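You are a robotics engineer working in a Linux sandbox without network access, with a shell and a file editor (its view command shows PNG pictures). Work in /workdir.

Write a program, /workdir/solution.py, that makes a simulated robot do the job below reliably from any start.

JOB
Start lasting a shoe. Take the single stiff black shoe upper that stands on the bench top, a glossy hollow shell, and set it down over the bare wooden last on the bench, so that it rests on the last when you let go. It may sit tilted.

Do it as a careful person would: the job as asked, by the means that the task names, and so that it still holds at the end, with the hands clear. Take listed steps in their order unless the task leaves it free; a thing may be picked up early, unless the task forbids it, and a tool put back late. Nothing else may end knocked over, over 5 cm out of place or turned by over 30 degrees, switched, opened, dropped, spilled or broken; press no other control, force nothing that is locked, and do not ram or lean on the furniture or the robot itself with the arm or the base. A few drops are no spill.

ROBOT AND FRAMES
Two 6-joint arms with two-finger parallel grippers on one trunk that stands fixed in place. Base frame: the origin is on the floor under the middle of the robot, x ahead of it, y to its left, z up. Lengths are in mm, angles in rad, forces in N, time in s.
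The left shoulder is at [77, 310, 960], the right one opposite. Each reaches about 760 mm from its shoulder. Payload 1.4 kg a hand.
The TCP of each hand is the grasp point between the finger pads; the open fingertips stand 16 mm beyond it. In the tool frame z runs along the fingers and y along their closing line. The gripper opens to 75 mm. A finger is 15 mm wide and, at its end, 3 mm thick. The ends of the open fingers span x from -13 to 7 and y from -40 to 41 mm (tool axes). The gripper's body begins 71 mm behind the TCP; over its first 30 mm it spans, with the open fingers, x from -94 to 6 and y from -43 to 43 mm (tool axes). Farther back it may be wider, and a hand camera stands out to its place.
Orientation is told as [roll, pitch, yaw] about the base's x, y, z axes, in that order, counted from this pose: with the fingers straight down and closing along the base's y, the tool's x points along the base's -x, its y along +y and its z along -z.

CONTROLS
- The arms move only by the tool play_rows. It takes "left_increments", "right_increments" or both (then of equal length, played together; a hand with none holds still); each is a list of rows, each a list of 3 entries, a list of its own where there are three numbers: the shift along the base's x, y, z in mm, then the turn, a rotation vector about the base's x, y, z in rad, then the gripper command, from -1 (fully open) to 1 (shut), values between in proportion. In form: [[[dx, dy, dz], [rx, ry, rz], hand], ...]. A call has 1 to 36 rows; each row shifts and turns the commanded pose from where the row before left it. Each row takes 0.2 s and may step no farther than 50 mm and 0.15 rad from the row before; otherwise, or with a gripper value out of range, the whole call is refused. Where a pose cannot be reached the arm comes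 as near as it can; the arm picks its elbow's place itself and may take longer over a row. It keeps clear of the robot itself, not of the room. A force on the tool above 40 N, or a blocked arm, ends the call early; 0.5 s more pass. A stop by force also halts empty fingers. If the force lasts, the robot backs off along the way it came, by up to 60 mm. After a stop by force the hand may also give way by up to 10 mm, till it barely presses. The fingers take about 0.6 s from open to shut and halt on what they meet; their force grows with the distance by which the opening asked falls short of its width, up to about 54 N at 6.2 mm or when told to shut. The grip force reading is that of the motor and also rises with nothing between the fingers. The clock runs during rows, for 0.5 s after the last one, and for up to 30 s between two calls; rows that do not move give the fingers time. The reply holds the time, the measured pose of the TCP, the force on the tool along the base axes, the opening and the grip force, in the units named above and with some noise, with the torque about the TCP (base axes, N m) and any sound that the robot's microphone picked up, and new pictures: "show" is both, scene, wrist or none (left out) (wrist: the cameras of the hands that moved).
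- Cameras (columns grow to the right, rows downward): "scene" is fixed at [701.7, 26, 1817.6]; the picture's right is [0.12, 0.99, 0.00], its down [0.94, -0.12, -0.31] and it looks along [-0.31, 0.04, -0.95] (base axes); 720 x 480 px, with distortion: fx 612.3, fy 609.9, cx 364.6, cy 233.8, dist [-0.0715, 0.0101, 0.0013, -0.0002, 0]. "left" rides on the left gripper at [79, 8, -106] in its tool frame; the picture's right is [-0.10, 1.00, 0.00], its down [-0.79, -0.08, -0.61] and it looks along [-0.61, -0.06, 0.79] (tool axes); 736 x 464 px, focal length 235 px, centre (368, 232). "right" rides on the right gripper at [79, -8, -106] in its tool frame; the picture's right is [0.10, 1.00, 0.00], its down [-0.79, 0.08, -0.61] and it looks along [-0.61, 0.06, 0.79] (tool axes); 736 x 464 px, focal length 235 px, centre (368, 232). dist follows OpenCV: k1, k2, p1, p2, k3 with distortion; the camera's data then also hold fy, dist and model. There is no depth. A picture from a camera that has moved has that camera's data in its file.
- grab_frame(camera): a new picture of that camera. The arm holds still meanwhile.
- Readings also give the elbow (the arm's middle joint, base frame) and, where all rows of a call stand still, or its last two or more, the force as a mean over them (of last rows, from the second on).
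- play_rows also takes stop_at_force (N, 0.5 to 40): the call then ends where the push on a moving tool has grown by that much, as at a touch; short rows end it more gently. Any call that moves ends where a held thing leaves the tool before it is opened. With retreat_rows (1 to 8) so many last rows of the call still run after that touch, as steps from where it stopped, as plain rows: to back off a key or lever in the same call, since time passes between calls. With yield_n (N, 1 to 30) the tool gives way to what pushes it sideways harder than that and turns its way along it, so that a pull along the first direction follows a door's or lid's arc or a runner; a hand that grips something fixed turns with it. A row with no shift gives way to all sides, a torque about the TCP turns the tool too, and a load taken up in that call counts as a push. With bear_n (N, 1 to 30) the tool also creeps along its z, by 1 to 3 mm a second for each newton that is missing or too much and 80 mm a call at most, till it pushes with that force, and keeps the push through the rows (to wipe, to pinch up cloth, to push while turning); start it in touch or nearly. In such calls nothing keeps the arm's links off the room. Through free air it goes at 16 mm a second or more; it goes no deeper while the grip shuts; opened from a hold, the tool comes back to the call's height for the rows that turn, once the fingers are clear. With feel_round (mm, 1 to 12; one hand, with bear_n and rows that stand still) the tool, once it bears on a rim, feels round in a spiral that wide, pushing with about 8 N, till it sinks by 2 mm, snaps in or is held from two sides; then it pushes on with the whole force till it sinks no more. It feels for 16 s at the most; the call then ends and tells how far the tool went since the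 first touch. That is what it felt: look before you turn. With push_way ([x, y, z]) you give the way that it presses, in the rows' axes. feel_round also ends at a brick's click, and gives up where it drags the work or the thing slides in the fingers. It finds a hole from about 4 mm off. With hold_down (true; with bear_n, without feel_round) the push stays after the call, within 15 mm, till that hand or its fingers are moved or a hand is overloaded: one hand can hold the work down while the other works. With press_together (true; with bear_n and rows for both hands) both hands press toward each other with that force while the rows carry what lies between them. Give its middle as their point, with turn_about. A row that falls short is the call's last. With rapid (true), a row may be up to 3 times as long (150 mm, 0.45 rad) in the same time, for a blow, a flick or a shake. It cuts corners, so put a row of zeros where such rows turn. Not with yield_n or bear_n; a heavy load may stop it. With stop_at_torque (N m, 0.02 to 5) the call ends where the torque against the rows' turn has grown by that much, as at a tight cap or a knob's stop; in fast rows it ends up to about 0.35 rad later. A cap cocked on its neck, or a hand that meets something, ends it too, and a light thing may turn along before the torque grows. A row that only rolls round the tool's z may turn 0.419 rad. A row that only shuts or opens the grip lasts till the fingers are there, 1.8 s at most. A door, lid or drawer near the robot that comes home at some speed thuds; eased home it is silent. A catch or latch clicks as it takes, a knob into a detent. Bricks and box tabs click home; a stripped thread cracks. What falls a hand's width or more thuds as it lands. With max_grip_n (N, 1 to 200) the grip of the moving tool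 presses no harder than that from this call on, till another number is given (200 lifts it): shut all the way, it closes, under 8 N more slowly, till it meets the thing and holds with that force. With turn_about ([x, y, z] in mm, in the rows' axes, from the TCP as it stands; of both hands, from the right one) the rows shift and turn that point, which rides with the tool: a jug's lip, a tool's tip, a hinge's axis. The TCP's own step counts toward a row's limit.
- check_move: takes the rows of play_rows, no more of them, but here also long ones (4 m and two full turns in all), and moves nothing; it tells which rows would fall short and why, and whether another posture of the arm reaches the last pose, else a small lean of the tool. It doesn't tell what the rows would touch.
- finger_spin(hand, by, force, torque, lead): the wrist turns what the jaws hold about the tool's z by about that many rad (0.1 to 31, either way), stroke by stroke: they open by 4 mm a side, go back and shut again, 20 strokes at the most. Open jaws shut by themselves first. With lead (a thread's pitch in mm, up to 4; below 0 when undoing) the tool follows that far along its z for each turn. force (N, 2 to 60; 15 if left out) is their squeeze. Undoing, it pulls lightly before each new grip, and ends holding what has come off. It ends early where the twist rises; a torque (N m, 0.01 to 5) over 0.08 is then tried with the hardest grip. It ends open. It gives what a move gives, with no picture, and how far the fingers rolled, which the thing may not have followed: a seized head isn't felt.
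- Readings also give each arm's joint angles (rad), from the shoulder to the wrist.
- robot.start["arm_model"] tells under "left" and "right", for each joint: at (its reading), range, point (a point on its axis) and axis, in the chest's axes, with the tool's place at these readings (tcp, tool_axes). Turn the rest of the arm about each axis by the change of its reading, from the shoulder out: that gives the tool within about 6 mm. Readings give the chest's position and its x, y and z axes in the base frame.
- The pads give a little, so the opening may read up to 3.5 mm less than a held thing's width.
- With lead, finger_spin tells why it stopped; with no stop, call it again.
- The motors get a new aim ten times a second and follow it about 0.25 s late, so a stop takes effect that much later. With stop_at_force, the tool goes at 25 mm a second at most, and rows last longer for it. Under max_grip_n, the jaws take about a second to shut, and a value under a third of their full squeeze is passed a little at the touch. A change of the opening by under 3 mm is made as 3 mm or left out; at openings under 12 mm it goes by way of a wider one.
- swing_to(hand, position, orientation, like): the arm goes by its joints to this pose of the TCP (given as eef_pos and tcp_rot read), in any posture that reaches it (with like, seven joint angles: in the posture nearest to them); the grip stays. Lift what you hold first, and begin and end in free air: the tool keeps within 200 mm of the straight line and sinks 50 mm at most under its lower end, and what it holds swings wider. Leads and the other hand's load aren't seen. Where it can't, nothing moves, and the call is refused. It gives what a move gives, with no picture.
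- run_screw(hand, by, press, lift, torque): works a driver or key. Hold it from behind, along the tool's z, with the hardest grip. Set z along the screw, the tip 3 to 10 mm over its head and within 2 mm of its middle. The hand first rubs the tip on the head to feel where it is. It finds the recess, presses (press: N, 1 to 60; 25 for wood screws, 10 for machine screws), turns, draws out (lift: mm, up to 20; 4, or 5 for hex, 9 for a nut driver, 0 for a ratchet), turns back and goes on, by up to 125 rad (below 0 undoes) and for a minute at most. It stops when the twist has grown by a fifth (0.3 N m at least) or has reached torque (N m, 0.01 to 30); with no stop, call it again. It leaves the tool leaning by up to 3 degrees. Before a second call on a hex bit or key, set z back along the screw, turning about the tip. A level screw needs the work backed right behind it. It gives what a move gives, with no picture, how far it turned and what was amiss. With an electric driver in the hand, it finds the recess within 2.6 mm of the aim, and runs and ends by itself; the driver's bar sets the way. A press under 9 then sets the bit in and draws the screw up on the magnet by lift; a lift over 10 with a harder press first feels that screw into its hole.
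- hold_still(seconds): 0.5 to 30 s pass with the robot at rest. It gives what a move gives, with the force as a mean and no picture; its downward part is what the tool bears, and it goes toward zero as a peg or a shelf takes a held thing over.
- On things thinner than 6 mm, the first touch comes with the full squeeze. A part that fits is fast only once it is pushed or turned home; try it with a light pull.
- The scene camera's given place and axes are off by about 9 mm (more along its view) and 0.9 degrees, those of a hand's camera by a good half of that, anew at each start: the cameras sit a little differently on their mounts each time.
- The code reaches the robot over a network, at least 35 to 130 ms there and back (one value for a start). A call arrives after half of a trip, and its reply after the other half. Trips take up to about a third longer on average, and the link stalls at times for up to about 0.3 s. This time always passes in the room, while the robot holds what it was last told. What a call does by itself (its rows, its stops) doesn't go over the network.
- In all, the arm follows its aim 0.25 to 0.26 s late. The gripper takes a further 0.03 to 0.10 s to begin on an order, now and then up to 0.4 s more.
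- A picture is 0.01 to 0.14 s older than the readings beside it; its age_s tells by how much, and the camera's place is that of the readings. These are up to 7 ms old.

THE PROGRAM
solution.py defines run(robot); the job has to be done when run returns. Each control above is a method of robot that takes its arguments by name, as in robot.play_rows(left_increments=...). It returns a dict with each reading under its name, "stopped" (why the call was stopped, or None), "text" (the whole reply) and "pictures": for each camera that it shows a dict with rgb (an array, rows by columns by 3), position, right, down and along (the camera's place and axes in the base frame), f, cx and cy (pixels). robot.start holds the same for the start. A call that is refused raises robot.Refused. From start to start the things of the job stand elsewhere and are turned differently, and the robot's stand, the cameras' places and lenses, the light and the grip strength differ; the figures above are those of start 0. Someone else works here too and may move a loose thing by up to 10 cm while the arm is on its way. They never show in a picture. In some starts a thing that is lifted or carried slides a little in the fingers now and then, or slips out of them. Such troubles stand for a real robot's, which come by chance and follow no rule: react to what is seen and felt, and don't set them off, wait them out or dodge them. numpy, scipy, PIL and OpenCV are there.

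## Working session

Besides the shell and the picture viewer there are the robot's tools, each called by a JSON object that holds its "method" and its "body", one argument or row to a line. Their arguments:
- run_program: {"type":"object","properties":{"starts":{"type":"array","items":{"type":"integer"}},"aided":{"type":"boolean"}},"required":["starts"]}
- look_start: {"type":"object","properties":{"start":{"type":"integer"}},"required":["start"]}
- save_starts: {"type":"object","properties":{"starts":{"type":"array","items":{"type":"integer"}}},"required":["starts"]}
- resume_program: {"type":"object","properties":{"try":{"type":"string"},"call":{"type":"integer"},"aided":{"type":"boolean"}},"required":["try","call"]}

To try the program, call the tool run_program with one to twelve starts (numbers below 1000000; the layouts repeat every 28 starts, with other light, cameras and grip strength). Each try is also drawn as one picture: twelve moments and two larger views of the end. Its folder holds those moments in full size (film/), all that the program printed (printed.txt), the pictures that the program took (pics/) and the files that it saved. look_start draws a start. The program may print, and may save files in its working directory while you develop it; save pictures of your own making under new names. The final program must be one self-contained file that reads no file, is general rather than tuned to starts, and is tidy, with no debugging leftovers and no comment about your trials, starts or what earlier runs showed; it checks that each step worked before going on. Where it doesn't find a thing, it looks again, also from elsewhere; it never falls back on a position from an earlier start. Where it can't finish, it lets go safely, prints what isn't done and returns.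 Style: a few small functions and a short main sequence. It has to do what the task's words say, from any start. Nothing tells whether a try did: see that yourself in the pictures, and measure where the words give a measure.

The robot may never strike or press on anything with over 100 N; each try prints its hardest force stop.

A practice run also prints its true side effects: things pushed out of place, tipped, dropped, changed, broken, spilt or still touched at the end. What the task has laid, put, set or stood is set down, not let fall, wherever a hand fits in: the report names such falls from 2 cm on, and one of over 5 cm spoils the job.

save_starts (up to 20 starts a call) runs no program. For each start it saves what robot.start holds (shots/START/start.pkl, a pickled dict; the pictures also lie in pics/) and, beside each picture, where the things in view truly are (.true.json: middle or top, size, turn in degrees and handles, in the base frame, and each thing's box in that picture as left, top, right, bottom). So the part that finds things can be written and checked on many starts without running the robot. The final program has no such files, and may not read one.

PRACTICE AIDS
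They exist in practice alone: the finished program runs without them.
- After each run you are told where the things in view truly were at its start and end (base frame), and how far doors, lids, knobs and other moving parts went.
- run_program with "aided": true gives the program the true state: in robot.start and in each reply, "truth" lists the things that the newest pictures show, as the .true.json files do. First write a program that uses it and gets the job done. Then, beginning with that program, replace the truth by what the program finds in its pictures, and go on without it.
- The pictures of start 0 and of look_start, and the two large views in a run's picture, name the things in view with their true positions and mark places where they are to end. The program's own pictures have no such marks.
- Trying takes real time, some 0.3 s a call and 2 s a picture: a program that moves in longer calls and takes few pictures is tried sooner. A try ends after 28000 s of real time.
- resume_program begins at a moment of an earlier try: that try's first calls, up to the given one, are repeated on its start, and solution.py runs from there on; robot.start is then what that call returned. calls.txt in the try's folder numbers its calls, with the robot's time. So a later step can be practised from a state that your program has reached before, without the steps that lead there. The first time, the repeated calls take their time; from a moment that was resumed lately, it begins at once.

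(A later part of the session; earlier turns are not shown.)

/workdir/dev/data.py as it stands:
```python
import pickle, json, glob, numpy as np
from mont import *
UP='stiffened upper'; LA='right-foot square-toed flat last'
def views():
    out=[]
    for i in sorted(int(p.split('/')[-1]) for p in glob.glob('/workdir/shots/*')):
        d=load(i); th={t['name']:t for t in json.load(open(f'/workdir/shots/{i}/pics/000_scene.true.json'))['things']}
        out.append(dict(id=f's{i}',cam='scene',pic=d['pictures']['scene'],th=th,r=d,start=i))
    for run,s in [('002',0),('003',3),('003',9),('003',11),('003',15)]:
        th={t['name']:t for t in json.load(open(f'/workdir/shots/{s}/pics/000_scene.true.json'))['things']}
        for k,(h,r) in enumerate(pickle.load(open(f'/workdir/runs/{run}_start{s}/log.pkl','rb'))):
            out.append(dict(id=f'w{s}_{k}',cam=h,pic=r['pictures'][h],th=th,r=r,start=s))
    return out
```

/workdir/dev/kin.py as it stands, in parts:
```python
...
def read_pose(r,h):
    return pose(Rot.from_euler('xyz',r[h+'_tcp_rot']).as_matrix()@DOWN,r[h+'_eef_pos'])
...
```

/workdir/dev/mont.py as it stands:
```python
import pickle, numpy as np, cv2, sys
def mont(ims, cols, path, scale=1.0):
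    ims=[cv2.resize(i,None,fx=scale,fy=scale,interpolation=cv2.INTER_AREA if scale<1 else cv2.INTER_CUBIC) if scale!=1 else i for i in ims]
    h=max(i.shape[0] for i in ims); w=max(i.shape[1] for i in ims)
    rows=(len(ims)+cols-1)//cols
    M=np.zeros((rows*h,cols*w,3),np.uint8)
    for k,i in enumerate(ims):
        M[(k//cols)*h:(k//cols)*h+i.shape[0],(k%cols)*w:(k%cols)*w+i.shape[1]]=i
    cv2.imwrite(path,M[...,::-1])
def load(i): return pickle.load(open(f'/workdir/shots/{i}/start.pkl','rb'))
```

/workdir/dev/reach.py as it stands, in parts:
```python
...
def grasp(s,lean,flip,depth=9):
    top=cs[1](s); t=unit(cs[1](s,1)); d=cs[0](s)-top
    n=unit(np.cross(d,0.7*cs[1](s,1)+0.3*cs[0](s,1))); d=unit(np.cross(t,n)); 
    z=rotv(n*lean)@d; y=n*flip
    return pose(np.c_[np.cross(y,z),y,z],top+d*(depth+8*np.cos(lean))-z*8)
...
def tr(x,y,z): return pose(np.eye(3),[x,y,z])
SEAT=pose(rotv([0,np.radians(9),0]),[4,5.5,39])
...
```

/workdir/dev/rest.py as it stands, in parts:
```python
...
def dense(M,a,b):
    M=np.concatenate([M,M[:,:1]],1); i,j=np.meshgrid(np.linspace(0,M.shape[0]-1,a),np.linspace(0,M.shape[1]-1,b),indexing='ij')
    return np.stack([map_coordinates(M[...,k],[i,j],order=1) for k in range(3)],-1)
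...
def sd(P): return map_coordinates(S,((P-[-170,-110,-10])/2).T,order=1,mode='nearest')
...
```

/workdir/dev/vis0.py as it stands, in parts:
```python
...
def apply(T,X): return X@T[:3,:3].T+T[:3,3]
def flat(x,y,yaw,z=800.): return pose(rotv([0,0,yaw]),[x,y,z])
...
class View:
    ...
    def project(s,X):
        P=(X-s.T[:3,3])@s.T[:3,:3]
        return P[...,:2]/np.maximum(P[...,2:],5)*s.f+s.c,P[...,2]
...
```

{"method": "run_program", "body": {
  "starts": [0],
  "aided": true
}}

```text
start 0: the program ran to its end; ended at 38 s after 16 calls; force stops 0; side effects: none; picture: runs/007_start0/film.png
truly, at the start (base frame, mm): stiffened upper middle [503.0, 181.0, 829.0], turned 149.0 degrees; right-foot square-toed flat last middle [458.0, -217.0, 839.0], turned 107.0 degrees
truly, at the end (base frame, mm): stiffened upper middle [503.0, 181.0, 829.0], turned 149.0 degrees; right-foot square-toed flat last middle [458.0, -217.0, 839.0], turned 107.0 degrees; lasting margin middle [721.0, -52.0, 901.0], its own corners [[790.0, -13.0, 887.0], [672.0, -28.0, 915.0], [672.0, -81.0, 916.0], [790.0, -81.0, 887.0]], 49% lying open; lasting margin middle [721.0, -198.0, 900.0], its own corners [[790.0, -170.0, 887.0], [672.0, -169.0, 914.0], [672.0, -222.0, 914.0], [790.0, -238.0, 887.0]], 44% lying open; shoe on its last middle [790.0, -51.0, 853.0], turned -180.0 degrees; shoe on its last middle [790.0, -200.0, 853.0], turned 180.0 degrees; shoe on its last middle [790.0, 99.0, 853.0], turned -180.0 degrees
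truly, parts that move: pincer handle turns from 0 (shut) to 42 (open) degrees: 10 at the start, 10 to 10 on the way, 10 at the end
[0.41594889 0.12687808 1.5355391  0.68239191 1.65361371 0.08081798]
[ 0.60510999 -0.12761965  1.77319357  0.05582284  1.17913897 -0.05016563]
```

```bash
cd /workdir/dev; cat > grip.py <<'E'
from vis0 import *
from data import *
from itertools import product
def box(x,y,z): return np.array(list(product(x,y,z)),float)
def parts(w):
    out=[]
    for s in (1,-1):
        f=np.r_[box((-7,7),(0,3),(16,)),box((-20,6),(0,6),(-10,))]
        out.append(f*[1,s,1]+[0,s*w/2,0])
        f=np.r_[box((-20,6),(0,6),(-10,)),box((-70,-3),(0,26),(-55,-71))]
        out.append(f*[1,s,1]+[0,s*w/2,0])
    return out
L=pickle.load(open('../runs/007_start0/log.pkl','rb'))
ims=[]
for k in (0,1,3,4,5,6):
    r=L[k]; v=View(r['pictures']['left']); T=read_pose(r,'right')
    c=v.project(apply(T,np.array([-25,0,-40.])))[0]
    im=cv2.getRectSubPix((255*(v.rgb/255.)**0.6).astype(np.uint8),(170,170),tuple(c)); im=cv2.resize(im,None,fx=3.2,fy=3.2,interpolation=cv2.INTER_CUBIC)
    for P in parts(r['right_grip_width']):
        u,z=v.project(apply(T,P)); u=(u-c+85)*3.2
        cv2.polylines(im,[cv2.convexHull(u.astype(np.int32))],True,(0,255,0))
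    print(z.mean(),(T[:3,:3].T@(v.T[:3,3]-T[:3,3])).round())
    ims.append(im)
mont(ims,3,'a.png')
E
python3 grip.py
```

```text
Traceback (most recent call last):
  File "/workdir/dev/grip.py", line 16, in <module>
    r=L[k]; v=View(r['pictures']['left']); T=read_pose(r,'right')
              ~~~~^^^^^^^^^^^^^^^^^^^^^^^
  File "/workdir/dev/vis0.py", line 23, in __init__
    b=l[u[:,1],u[:,0]]; b=b[b[:,0]>np.percentile(b[:,0],80)-0.5]
                                   ~~~~~~~~~~~~~^^^^^^^^^^^
IndexError: index -1 is out of bounds for axis 0 with size 0
```

View /workdir/dev/a.png

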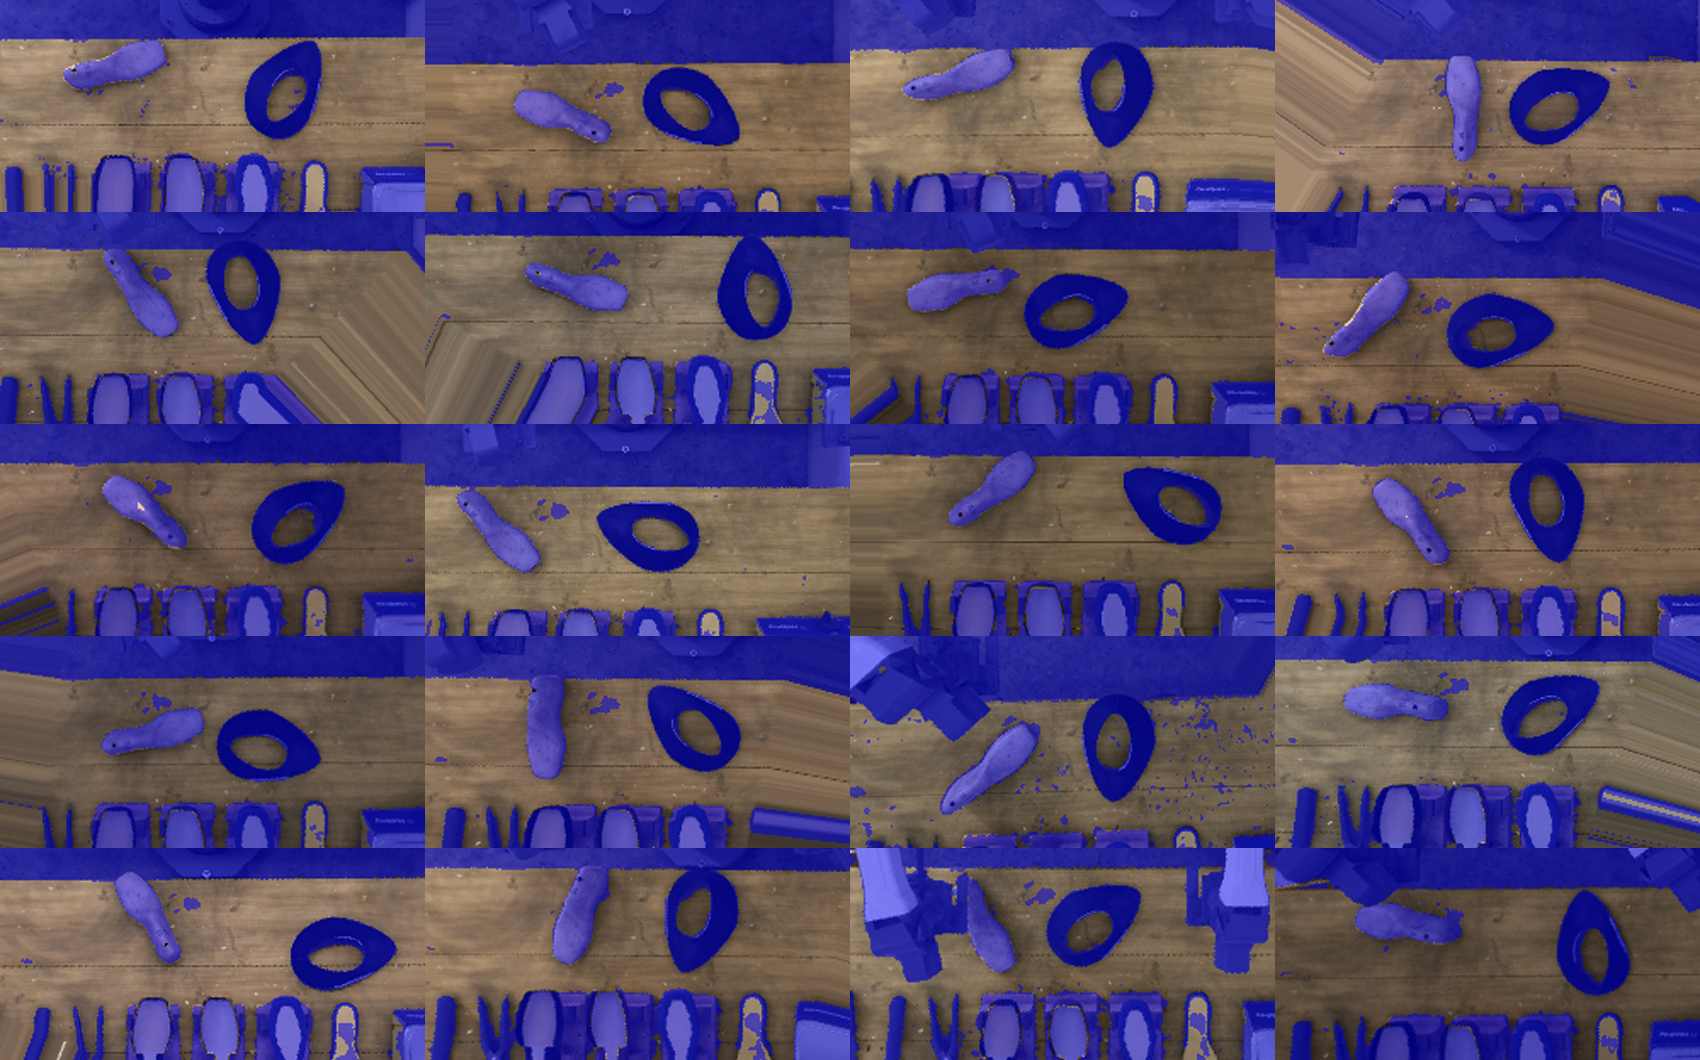

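```bash
cd /workdir/dev; sed -i 's/b=l\[u\[:,1\],u\[:,0\]\]; b=/b=l[u[:,1],u[:,0]] if len(u) else l[0]; b=/' vis0.py; python3 grip.py && cp a.png g.png
```

```text
240.68962398904554 [-285.  -64.  -84.]
262.9786348504487 [-271.  104.  -83.]
252.42738325266794 [-31. 249. -83.]
227.7218190254438 [109. 197. -82.]
198.66447290870065 [193.  79. -83.]
184.173549762726 [206. -13. -83.]
```

View /workdir/dev/g.png

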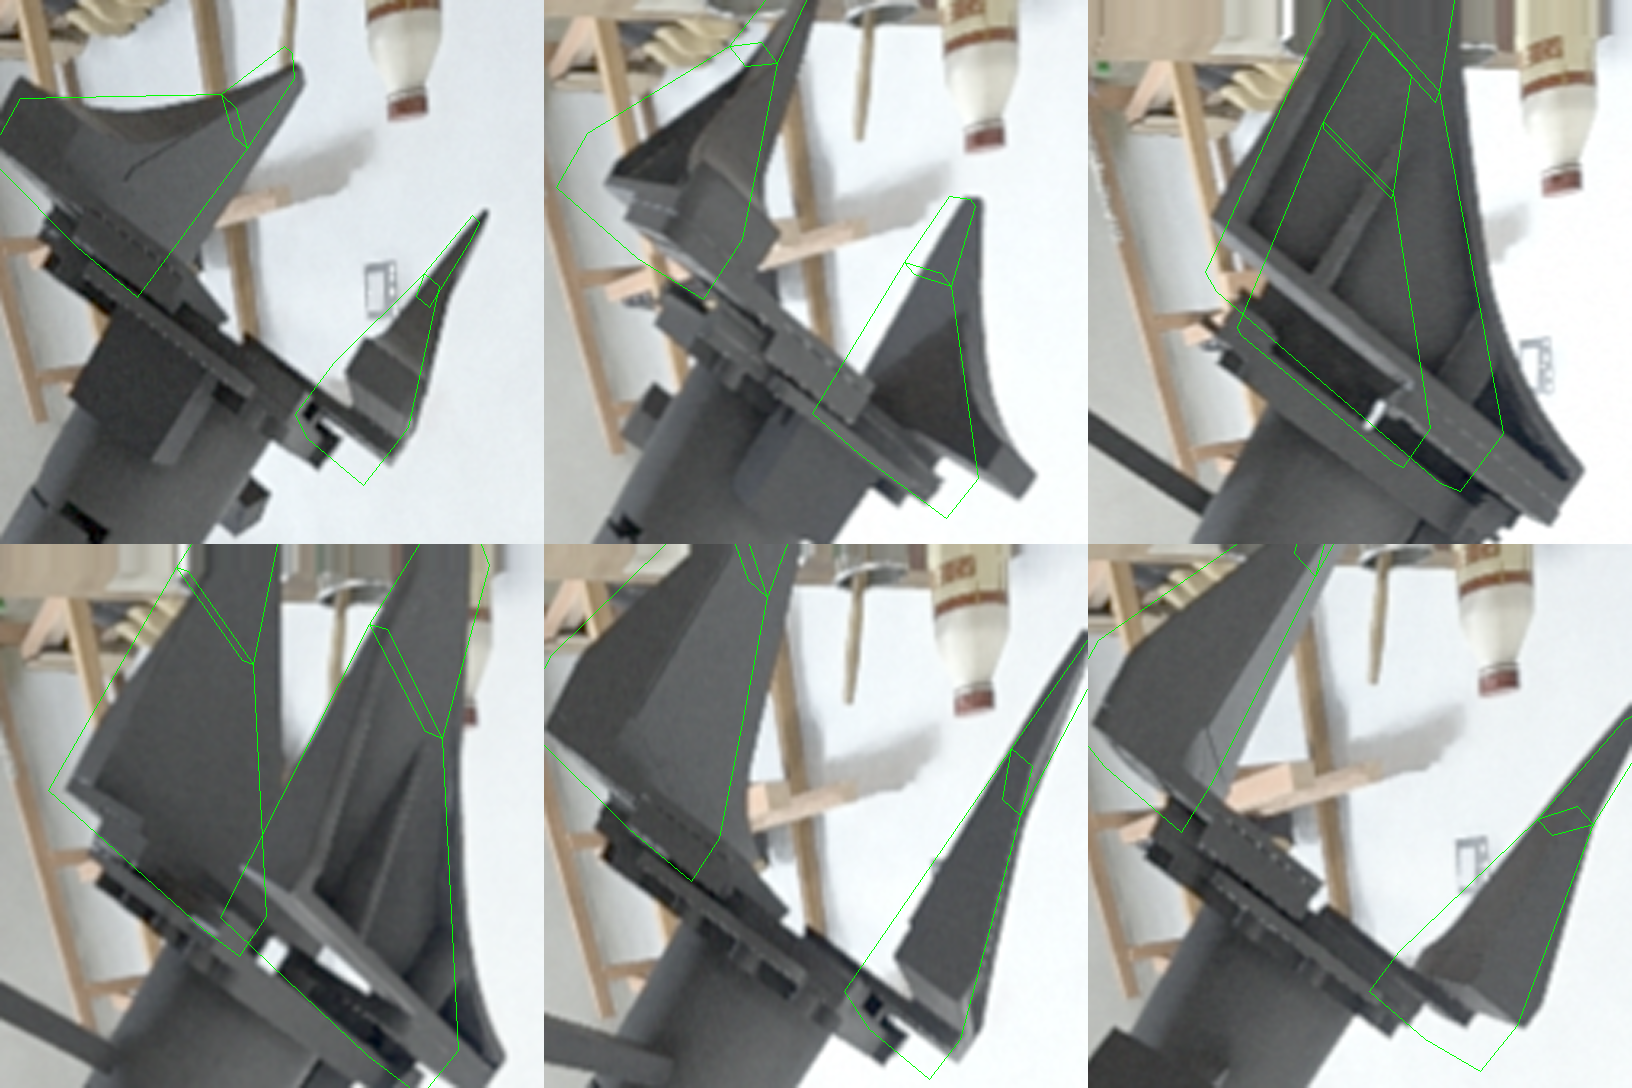

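```bash
cd /workdir/dev; cat > gcheck.py <<'E'
from reach import *
from rest import dense,sd
U=dense(np.load('up_mesh2.npy'),40,400).reshape(-1,3)
def finger(P,w):
    z=np.minimum(P[:,2],16); lo=np.interp(z,[-57,-45,-30,-10,16],[-88,-62,-42,-22,-7]); hi=np.interp(z,[-57,16],[0,7]); th=np.interp(z,[-55,-10,16],[26,7,3])
    y=np.abs(P[:,1])-w/2
    return np.linalg.norm(np.maximum(np.c_[np.maximum(lo-P[:,0],P[:,0]-hi),np.maximum(-y,y-th),P[:,2]-16],0),axis=1).min()
FP=np.array([(x,y,z) for z,xs,t in ((16,(-7,7),3),(-10,(-22,6),7),(-30,(-42,3),16),(-57,(-88,-44,0),26)) for x in xs for y in (0,t)],float)
W=24
for f in (1,-1):
  print('flip',f)
  for s in np.arange(3,13.1,0.5):
    out=f'{s:4.1f} '
    for l in (-45,-30,-15,0,15,30,45):
        G=grasp(s,np.radians(l),f,6); P=apply(np.linalg.inv(G),U)
        m=(np.abs(P[:,0])<8)&(P[:,2]<16)&(P[:,2]>-30)&(np.abs(P[:,1])<15)
        c=min(finger(apply(np.linalg.inv(G@tr(0,0,-b)),U),W) for b in (0,15,30))
        F=np.r_[FP+[0,W/2,0],FP*[1,-1,1]-[0,W/2,0]]
        c0=finger(P[np.linalg.norm(P,axis=1)>45],2)
        out+=f'|{np.ptp(P[m,1]):4.1f} {c:2.0f} {c0:2.0f} {sd(apply(SEAT@G,F)).min():2.0f}' if np.ptp(P[m,1])<4 and c>0.5 else '|     -       '
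    print(out)
E
python3 gcheck.py
```

```text
flip 1
 3.0 | 1.2 10 17 11| 0.7  8 19  9| 0.9  3 14 10|     -       |     -       |     -       |     -       
 3.5 | 2.1 10 19 12| 0.7 11 22 11| 0.8  5 16 12|     -       |     -       |     -       |     -       
 4.0 | 3.1  9 21 13| 1.3 10 26 13| 0.8 10 21 13|     -       |     -       |     -       |     -       
 4.5 | 3.5  8 18 14| 1.8 10 23 14| 1.0 11 26 14| 1.2  6 17 15|     -       |     -       |     -       
 5.0 | 2.6  1 10 13| 1.6  8 18 14| 0.9 11 24 15| 0.9  9 22 15|     -       |     -       |     -       
 5.5 |     -       | 0.6  3 12 14| 0.4 10 20 15| 0.4 10 23 16| 0.5  6  9 16|     -       |     -       
 6.0 |     -       | 0.5  2 10 13| 0.4  9 19 14| 0.6 10 21 15| 0.7  6  6 15|     -       |     -       
 6.5 |     -       | 1.0  2  9 14| 1.0 10 18 13| 1.4  9 17 12| 1.8  3  1 12|     -       |     -       
 7.0 |     -       | 2.7  2 15  8| 1.5  8 18  7| 2.3  6 14  7|     -       |     -       |     -       
 7.5 |     -       |     -       | 2.7  6 23  4| 2.5  2 15  5|     -       |     -       |     -       
 8.0 |     -       |     -       |     -       |     -       |     -       |     -       |     -       
 8.5 |     -       |     -       |     -       |     -       |     -       |     -       |     -       
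 9.0 |     -       |     -       | 3.1  6 19  7|     -       |     -       |     -       |     -       
 9.5 |     -       | 2.9  9 27 12| 2.0  6 16 12|     -       |     -       |     -       |     -       
10.0 | 3.0  9 20 13| 1.6 11 26 13| 1.2  6 16 15|     -       |     -       |     -       |     -       
10.5 | 2.8  9 22 14| 1.4 11 26 14| 0.8  7 17 14|     -       |     -       |     -       |     -       
11.0 | 3.6  8 20 16| 1.9 10 27 15| 1.1 11 22 15|     -       |     -       |     -       |     -       
11.5 | 3.3  3 12 14| 1.8 10 21 15| 1.1 10 21 14| 0.8  4 15 13|     -       |     -       |     -       
12.0 |     -       | 1.4  1 11 14| 0.8  7 18 13| 0.7  5 16 12|     -       |     -       |     -       
12.5 |     -       |     -       | 0.9  3 13 14| 0.8  5 16 12|     -       |     -       |     -       
13.0 |     -       |     -       |     -       | 1.5  2 11 11|     -       |     -       |     -       
flip -1
 3.0 |     -       |     -       |     -       | 0.9  5 16 13| 0.9  4 15 14|     -       |     -       
 3.5 |     -       |     -       |     -       | 0.9 10 19 14| 0.9  8 19 14| 1.1  2 11 14|     -       
 4.0 |     -       |     -       |     -       | 1.0  9 22 14| 1.1 11 23 15| 1.2  7 17 14|     -       
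 4.5 |     -       |     -       |     -       | 1.2  9 21 15| 1.4 10 26 15| 1.4 10 24 15| 2.8  6 15 14
 5.0 |     -       |     -       |     -       | 0.9  3 14 16| 1.0 11 26 16| 1.4 10 27 17| 2.9  9 21 17
 5.5 |     -       |     -       |     -       |     -       | 0.5 10 21 16| 1.0 11 28 16| 2.2  9 22 17
 6.0 |     -       |     -       |     -       |     -       | 0.7  7 18 16| 1.2 11 27 15| 2.1 10 21 15
 6.5 |     -       |     -       |     -       |     -       | 1.8  6 16 12| 2.5 10 27 12| 3.9  8 18 12
 7.0 |     -       |     -       |     -       |     -       | 3.1  6 18  7|     -       |     -       
 7.5 |     -       |     -       |     -       |     -       |     -       |     -       |     -       
 8.0 |     -       |     -       |     -       |     -       |     -       |     -       |     -       
 8.5 |     -       |     -       |     -       | 2.2  2 17  5| 3.7  5 24  4|     -       |     -       
 9.0 |     -       |     -       |     -       | 2.1  6 15  7| 1.4  8 19  7| 3.5  3 17  8|     -       
 9.5 |     -       |     -       | 2.0  1  0 12| 1.6  9 16 12| 1.2 10 18 13| 1.1  2  9 14|     -       
10.0 |     -       |     -       | 1.2  5  5 14| 0.8 10 20 14| 0.8  8 17 14|     -       |     -       
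10.5 |     -       |     -       | 0.8  6  8 14| 0.5 10 22 14| 0.3  8 18 14| 0.5  1 10 14|     -       
11.0 |     -       |     -       |     -       | 0.6  9 22 13| 0.4 10 21 12| 0.7  5 15 12|     -       
11.5 |     -       |     -       |     -       | 0.8  5 16 12| 0.6 11 21 10| 0.8  8 19  9| 1.8  3 14  9
12.0 |     -       |     -       |     -       |     -       | 0.5  5 16  9| 0.7  9 20  8| 1.9  7 18  8
12.5 |     -       |     -       |     -       |     -       |     -       | 1.0  6 17  7| 2.2  8 18  9
13.0 |     -       |     -       |     -       |     -       |     -       |     -       | 2.6  3 14  7
```

```bash
cd /workdir/dev; cat > plan0.py <<'E'
exec(open('gcheck.py').read().split('W=24')[0])
W=24; P=[]
for f in (1,-1):
  for s in np.arange(3,13.1,0.5):
    ok=[]
    for l in range(-40,41,10):
        G=grasp(s,np.radians(l),f,6); Q=apply(np.linalg.inv(G),U)
        m=(np.abs(Q[:,0])<8)&(Q[:,2]<16)&(Q[:,2]>-30)&(np.abs(Q[:,1])<15)
        c=min(finger(apply(np.linalg.inv(G@tr(0,0,-b)),U),W) for b in (0,15,30))
        F=np.r_[FP+[0,W/2,0],FP*[1,-1,1]-[0,W/2,0]]
        if np.ptp(Q[m,1])<2.5 and c>6.5 and sd(apply(SEAT@G,F)).min()>7.5: ok.append(l); P.append((s,np.radians(l),f))
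    if ok: print(f,s,ok,end='; ')
print(len(P))
G=np.array([grasp(*p,6) for p in P]); P=np.array(P)
def margin(T,up):
    g=T[...,None,:,:]@G
    return np.concatenate([np.min([aik(x,sd)[1] for x in (g,g@tr(0,0,-60),tr(0,0,up)@g)],0) for sd in (1,-1)],-1)
near=[392,447,410,437,390,355,387,455,392,450,372,392,400,400,445,357,372,352,352,395]
for i in range(20):
    th={t['name']:t for t in json.load(open(f'/workdir/shots/{i}/pics/000_scene.true.json'))['things']}
    Tu,Tl=[flat(*th[n]['centre'][:2],np.radians(th[n]['yaw'])) for n in (UP,LA)]
    S=np.array([flat(x,y,a) for x in near[i]+np.array([100,130,160]) for y in range(-450,451,40) for a in np.radians(np.arange(0,360,15))])
    rim=np.einsum('nij,kj->nki',S[:,:2,:2],C[0][:,:2])+S[:,None,:2,3]
    loc=(rim-Tl[:2,3])@Tl[:2,:2]; d=np.hypot(np.maximum(np.abs(loc[...,0])-85,0),loc[...,1]).min(1)
    S=S[(rim[...,0].min(1)>near[i])&(rim[...,0].max(1)<near[i]+260)&(d>90)&(np.linalg.norm(S[:,:2,3]-Tl[:2,3],axis=1)>150)]
    M=margin(S,105); a=margin(Tu,105); b=margin(Tl@SEAT,80)
    out=[np.minimum(a,b).max()]
    for k in range(2):
        V=np.minimum(M,b).max(1); b=np.minimum(M,V[:,None]).max(0); out.append(np.minimum(a,b).max())
    print(i,np.round(out,2),'pick',a.max().round(2),'place',margin(Tl@SEAT,80).max().round(2))
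E
python3 plan0.py
```

```text
1 3.0 [-40, -30]; 1 3.5 [-40, -30, -20]; 1 4.0 [-40, -30, -20, -10]; 1 4.5 [-30, -20, -10]; 1 5.0 [-30, -20, -10, 0, 10]; 1 5.5 [-20, -10, 0, 10]; 1 6.0 [-20, -10, 0, 10]; 1 6.5 [-20, -10, 0]; 1 7.0 [-20]; 1 9.5 [-20]; 1 10.0 [-40, -30, -20]; 1 10.5 [-40, -30, -20]; 1 11.0 [-30, -20, -10]; 1 11.5 [-30, -20, -10]; 1 12.0 [-10]; -1 3.5 [0, 10]; -1 4.0 [0, 10, 20, 30]; -1 4.5 [0, 10, 20, 30, 40]; -1 5.0 [10, 20, 30, 40]; -1 5.5 [20, 30, 40]; -1 6.0 [20, 30, 40]; -1 6.5 [20, 30]; -1 9.5 [0, 10, 20]; -1 10.0 [-10, 0, 10]; -1 10.5 [-10, 0, 10]; -1 11.0 [0, 10, 20]; -1 11.5 [10, 20, 30]; -1 12.0 [20, 30, 40]; -1 12.5 [40]; 85
0 [0.24 0.56 0.58] pick 0.94 place 0.87
1 [-0.73  0.17  0.41] pick 0.73 place 0.92
2 [-0.37  0.22  0.5 ] pick 0.88 place 0.88
3 [0.26 0.72 0.76] pick 0.93 place 0.94
4 [0.62 0.62 0.62] pick 0.91 place 1.0
5 [0.55 0.64 0.64] pick 0.97 place 0.94
6 [-0.78  0.2   0.53] pick 0.93 place 0.98
7 [0.23 0.52 0.52] pick 0.68 place 0.93
8 [-0.05  0.41  0.59] pick 0.96 place 0.96
9 [-0.62  0.11  0.44] pick 0.67 place 0.83
10 [0.41 0.58 0.66] pick 0.84 place 0.69
11 [-0.19  0.54  0.68] pick 0.91 place 0.93
12 [0.44 0.46 0.46] pick 0.72 place 0.76
13 [-0.61  0.4   0.63] pick 0.95 place 0.97
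14 [-0.46  0.11  0.25] pick 0.93 place 0.85
15 [-0.4   0.46  0.59] pick 0.89 place 0.67
16 [-0.39  0.47  0.58] pick 0.75 place 0.97
17 [0.43 0.68 0.7 ] pick 0.8 place 0.95
18 [0.46 0.77 0.87] pick 0.94 place 0.9
19 [-0.    0.46  0.57] pick 0.96 place 0.84
```

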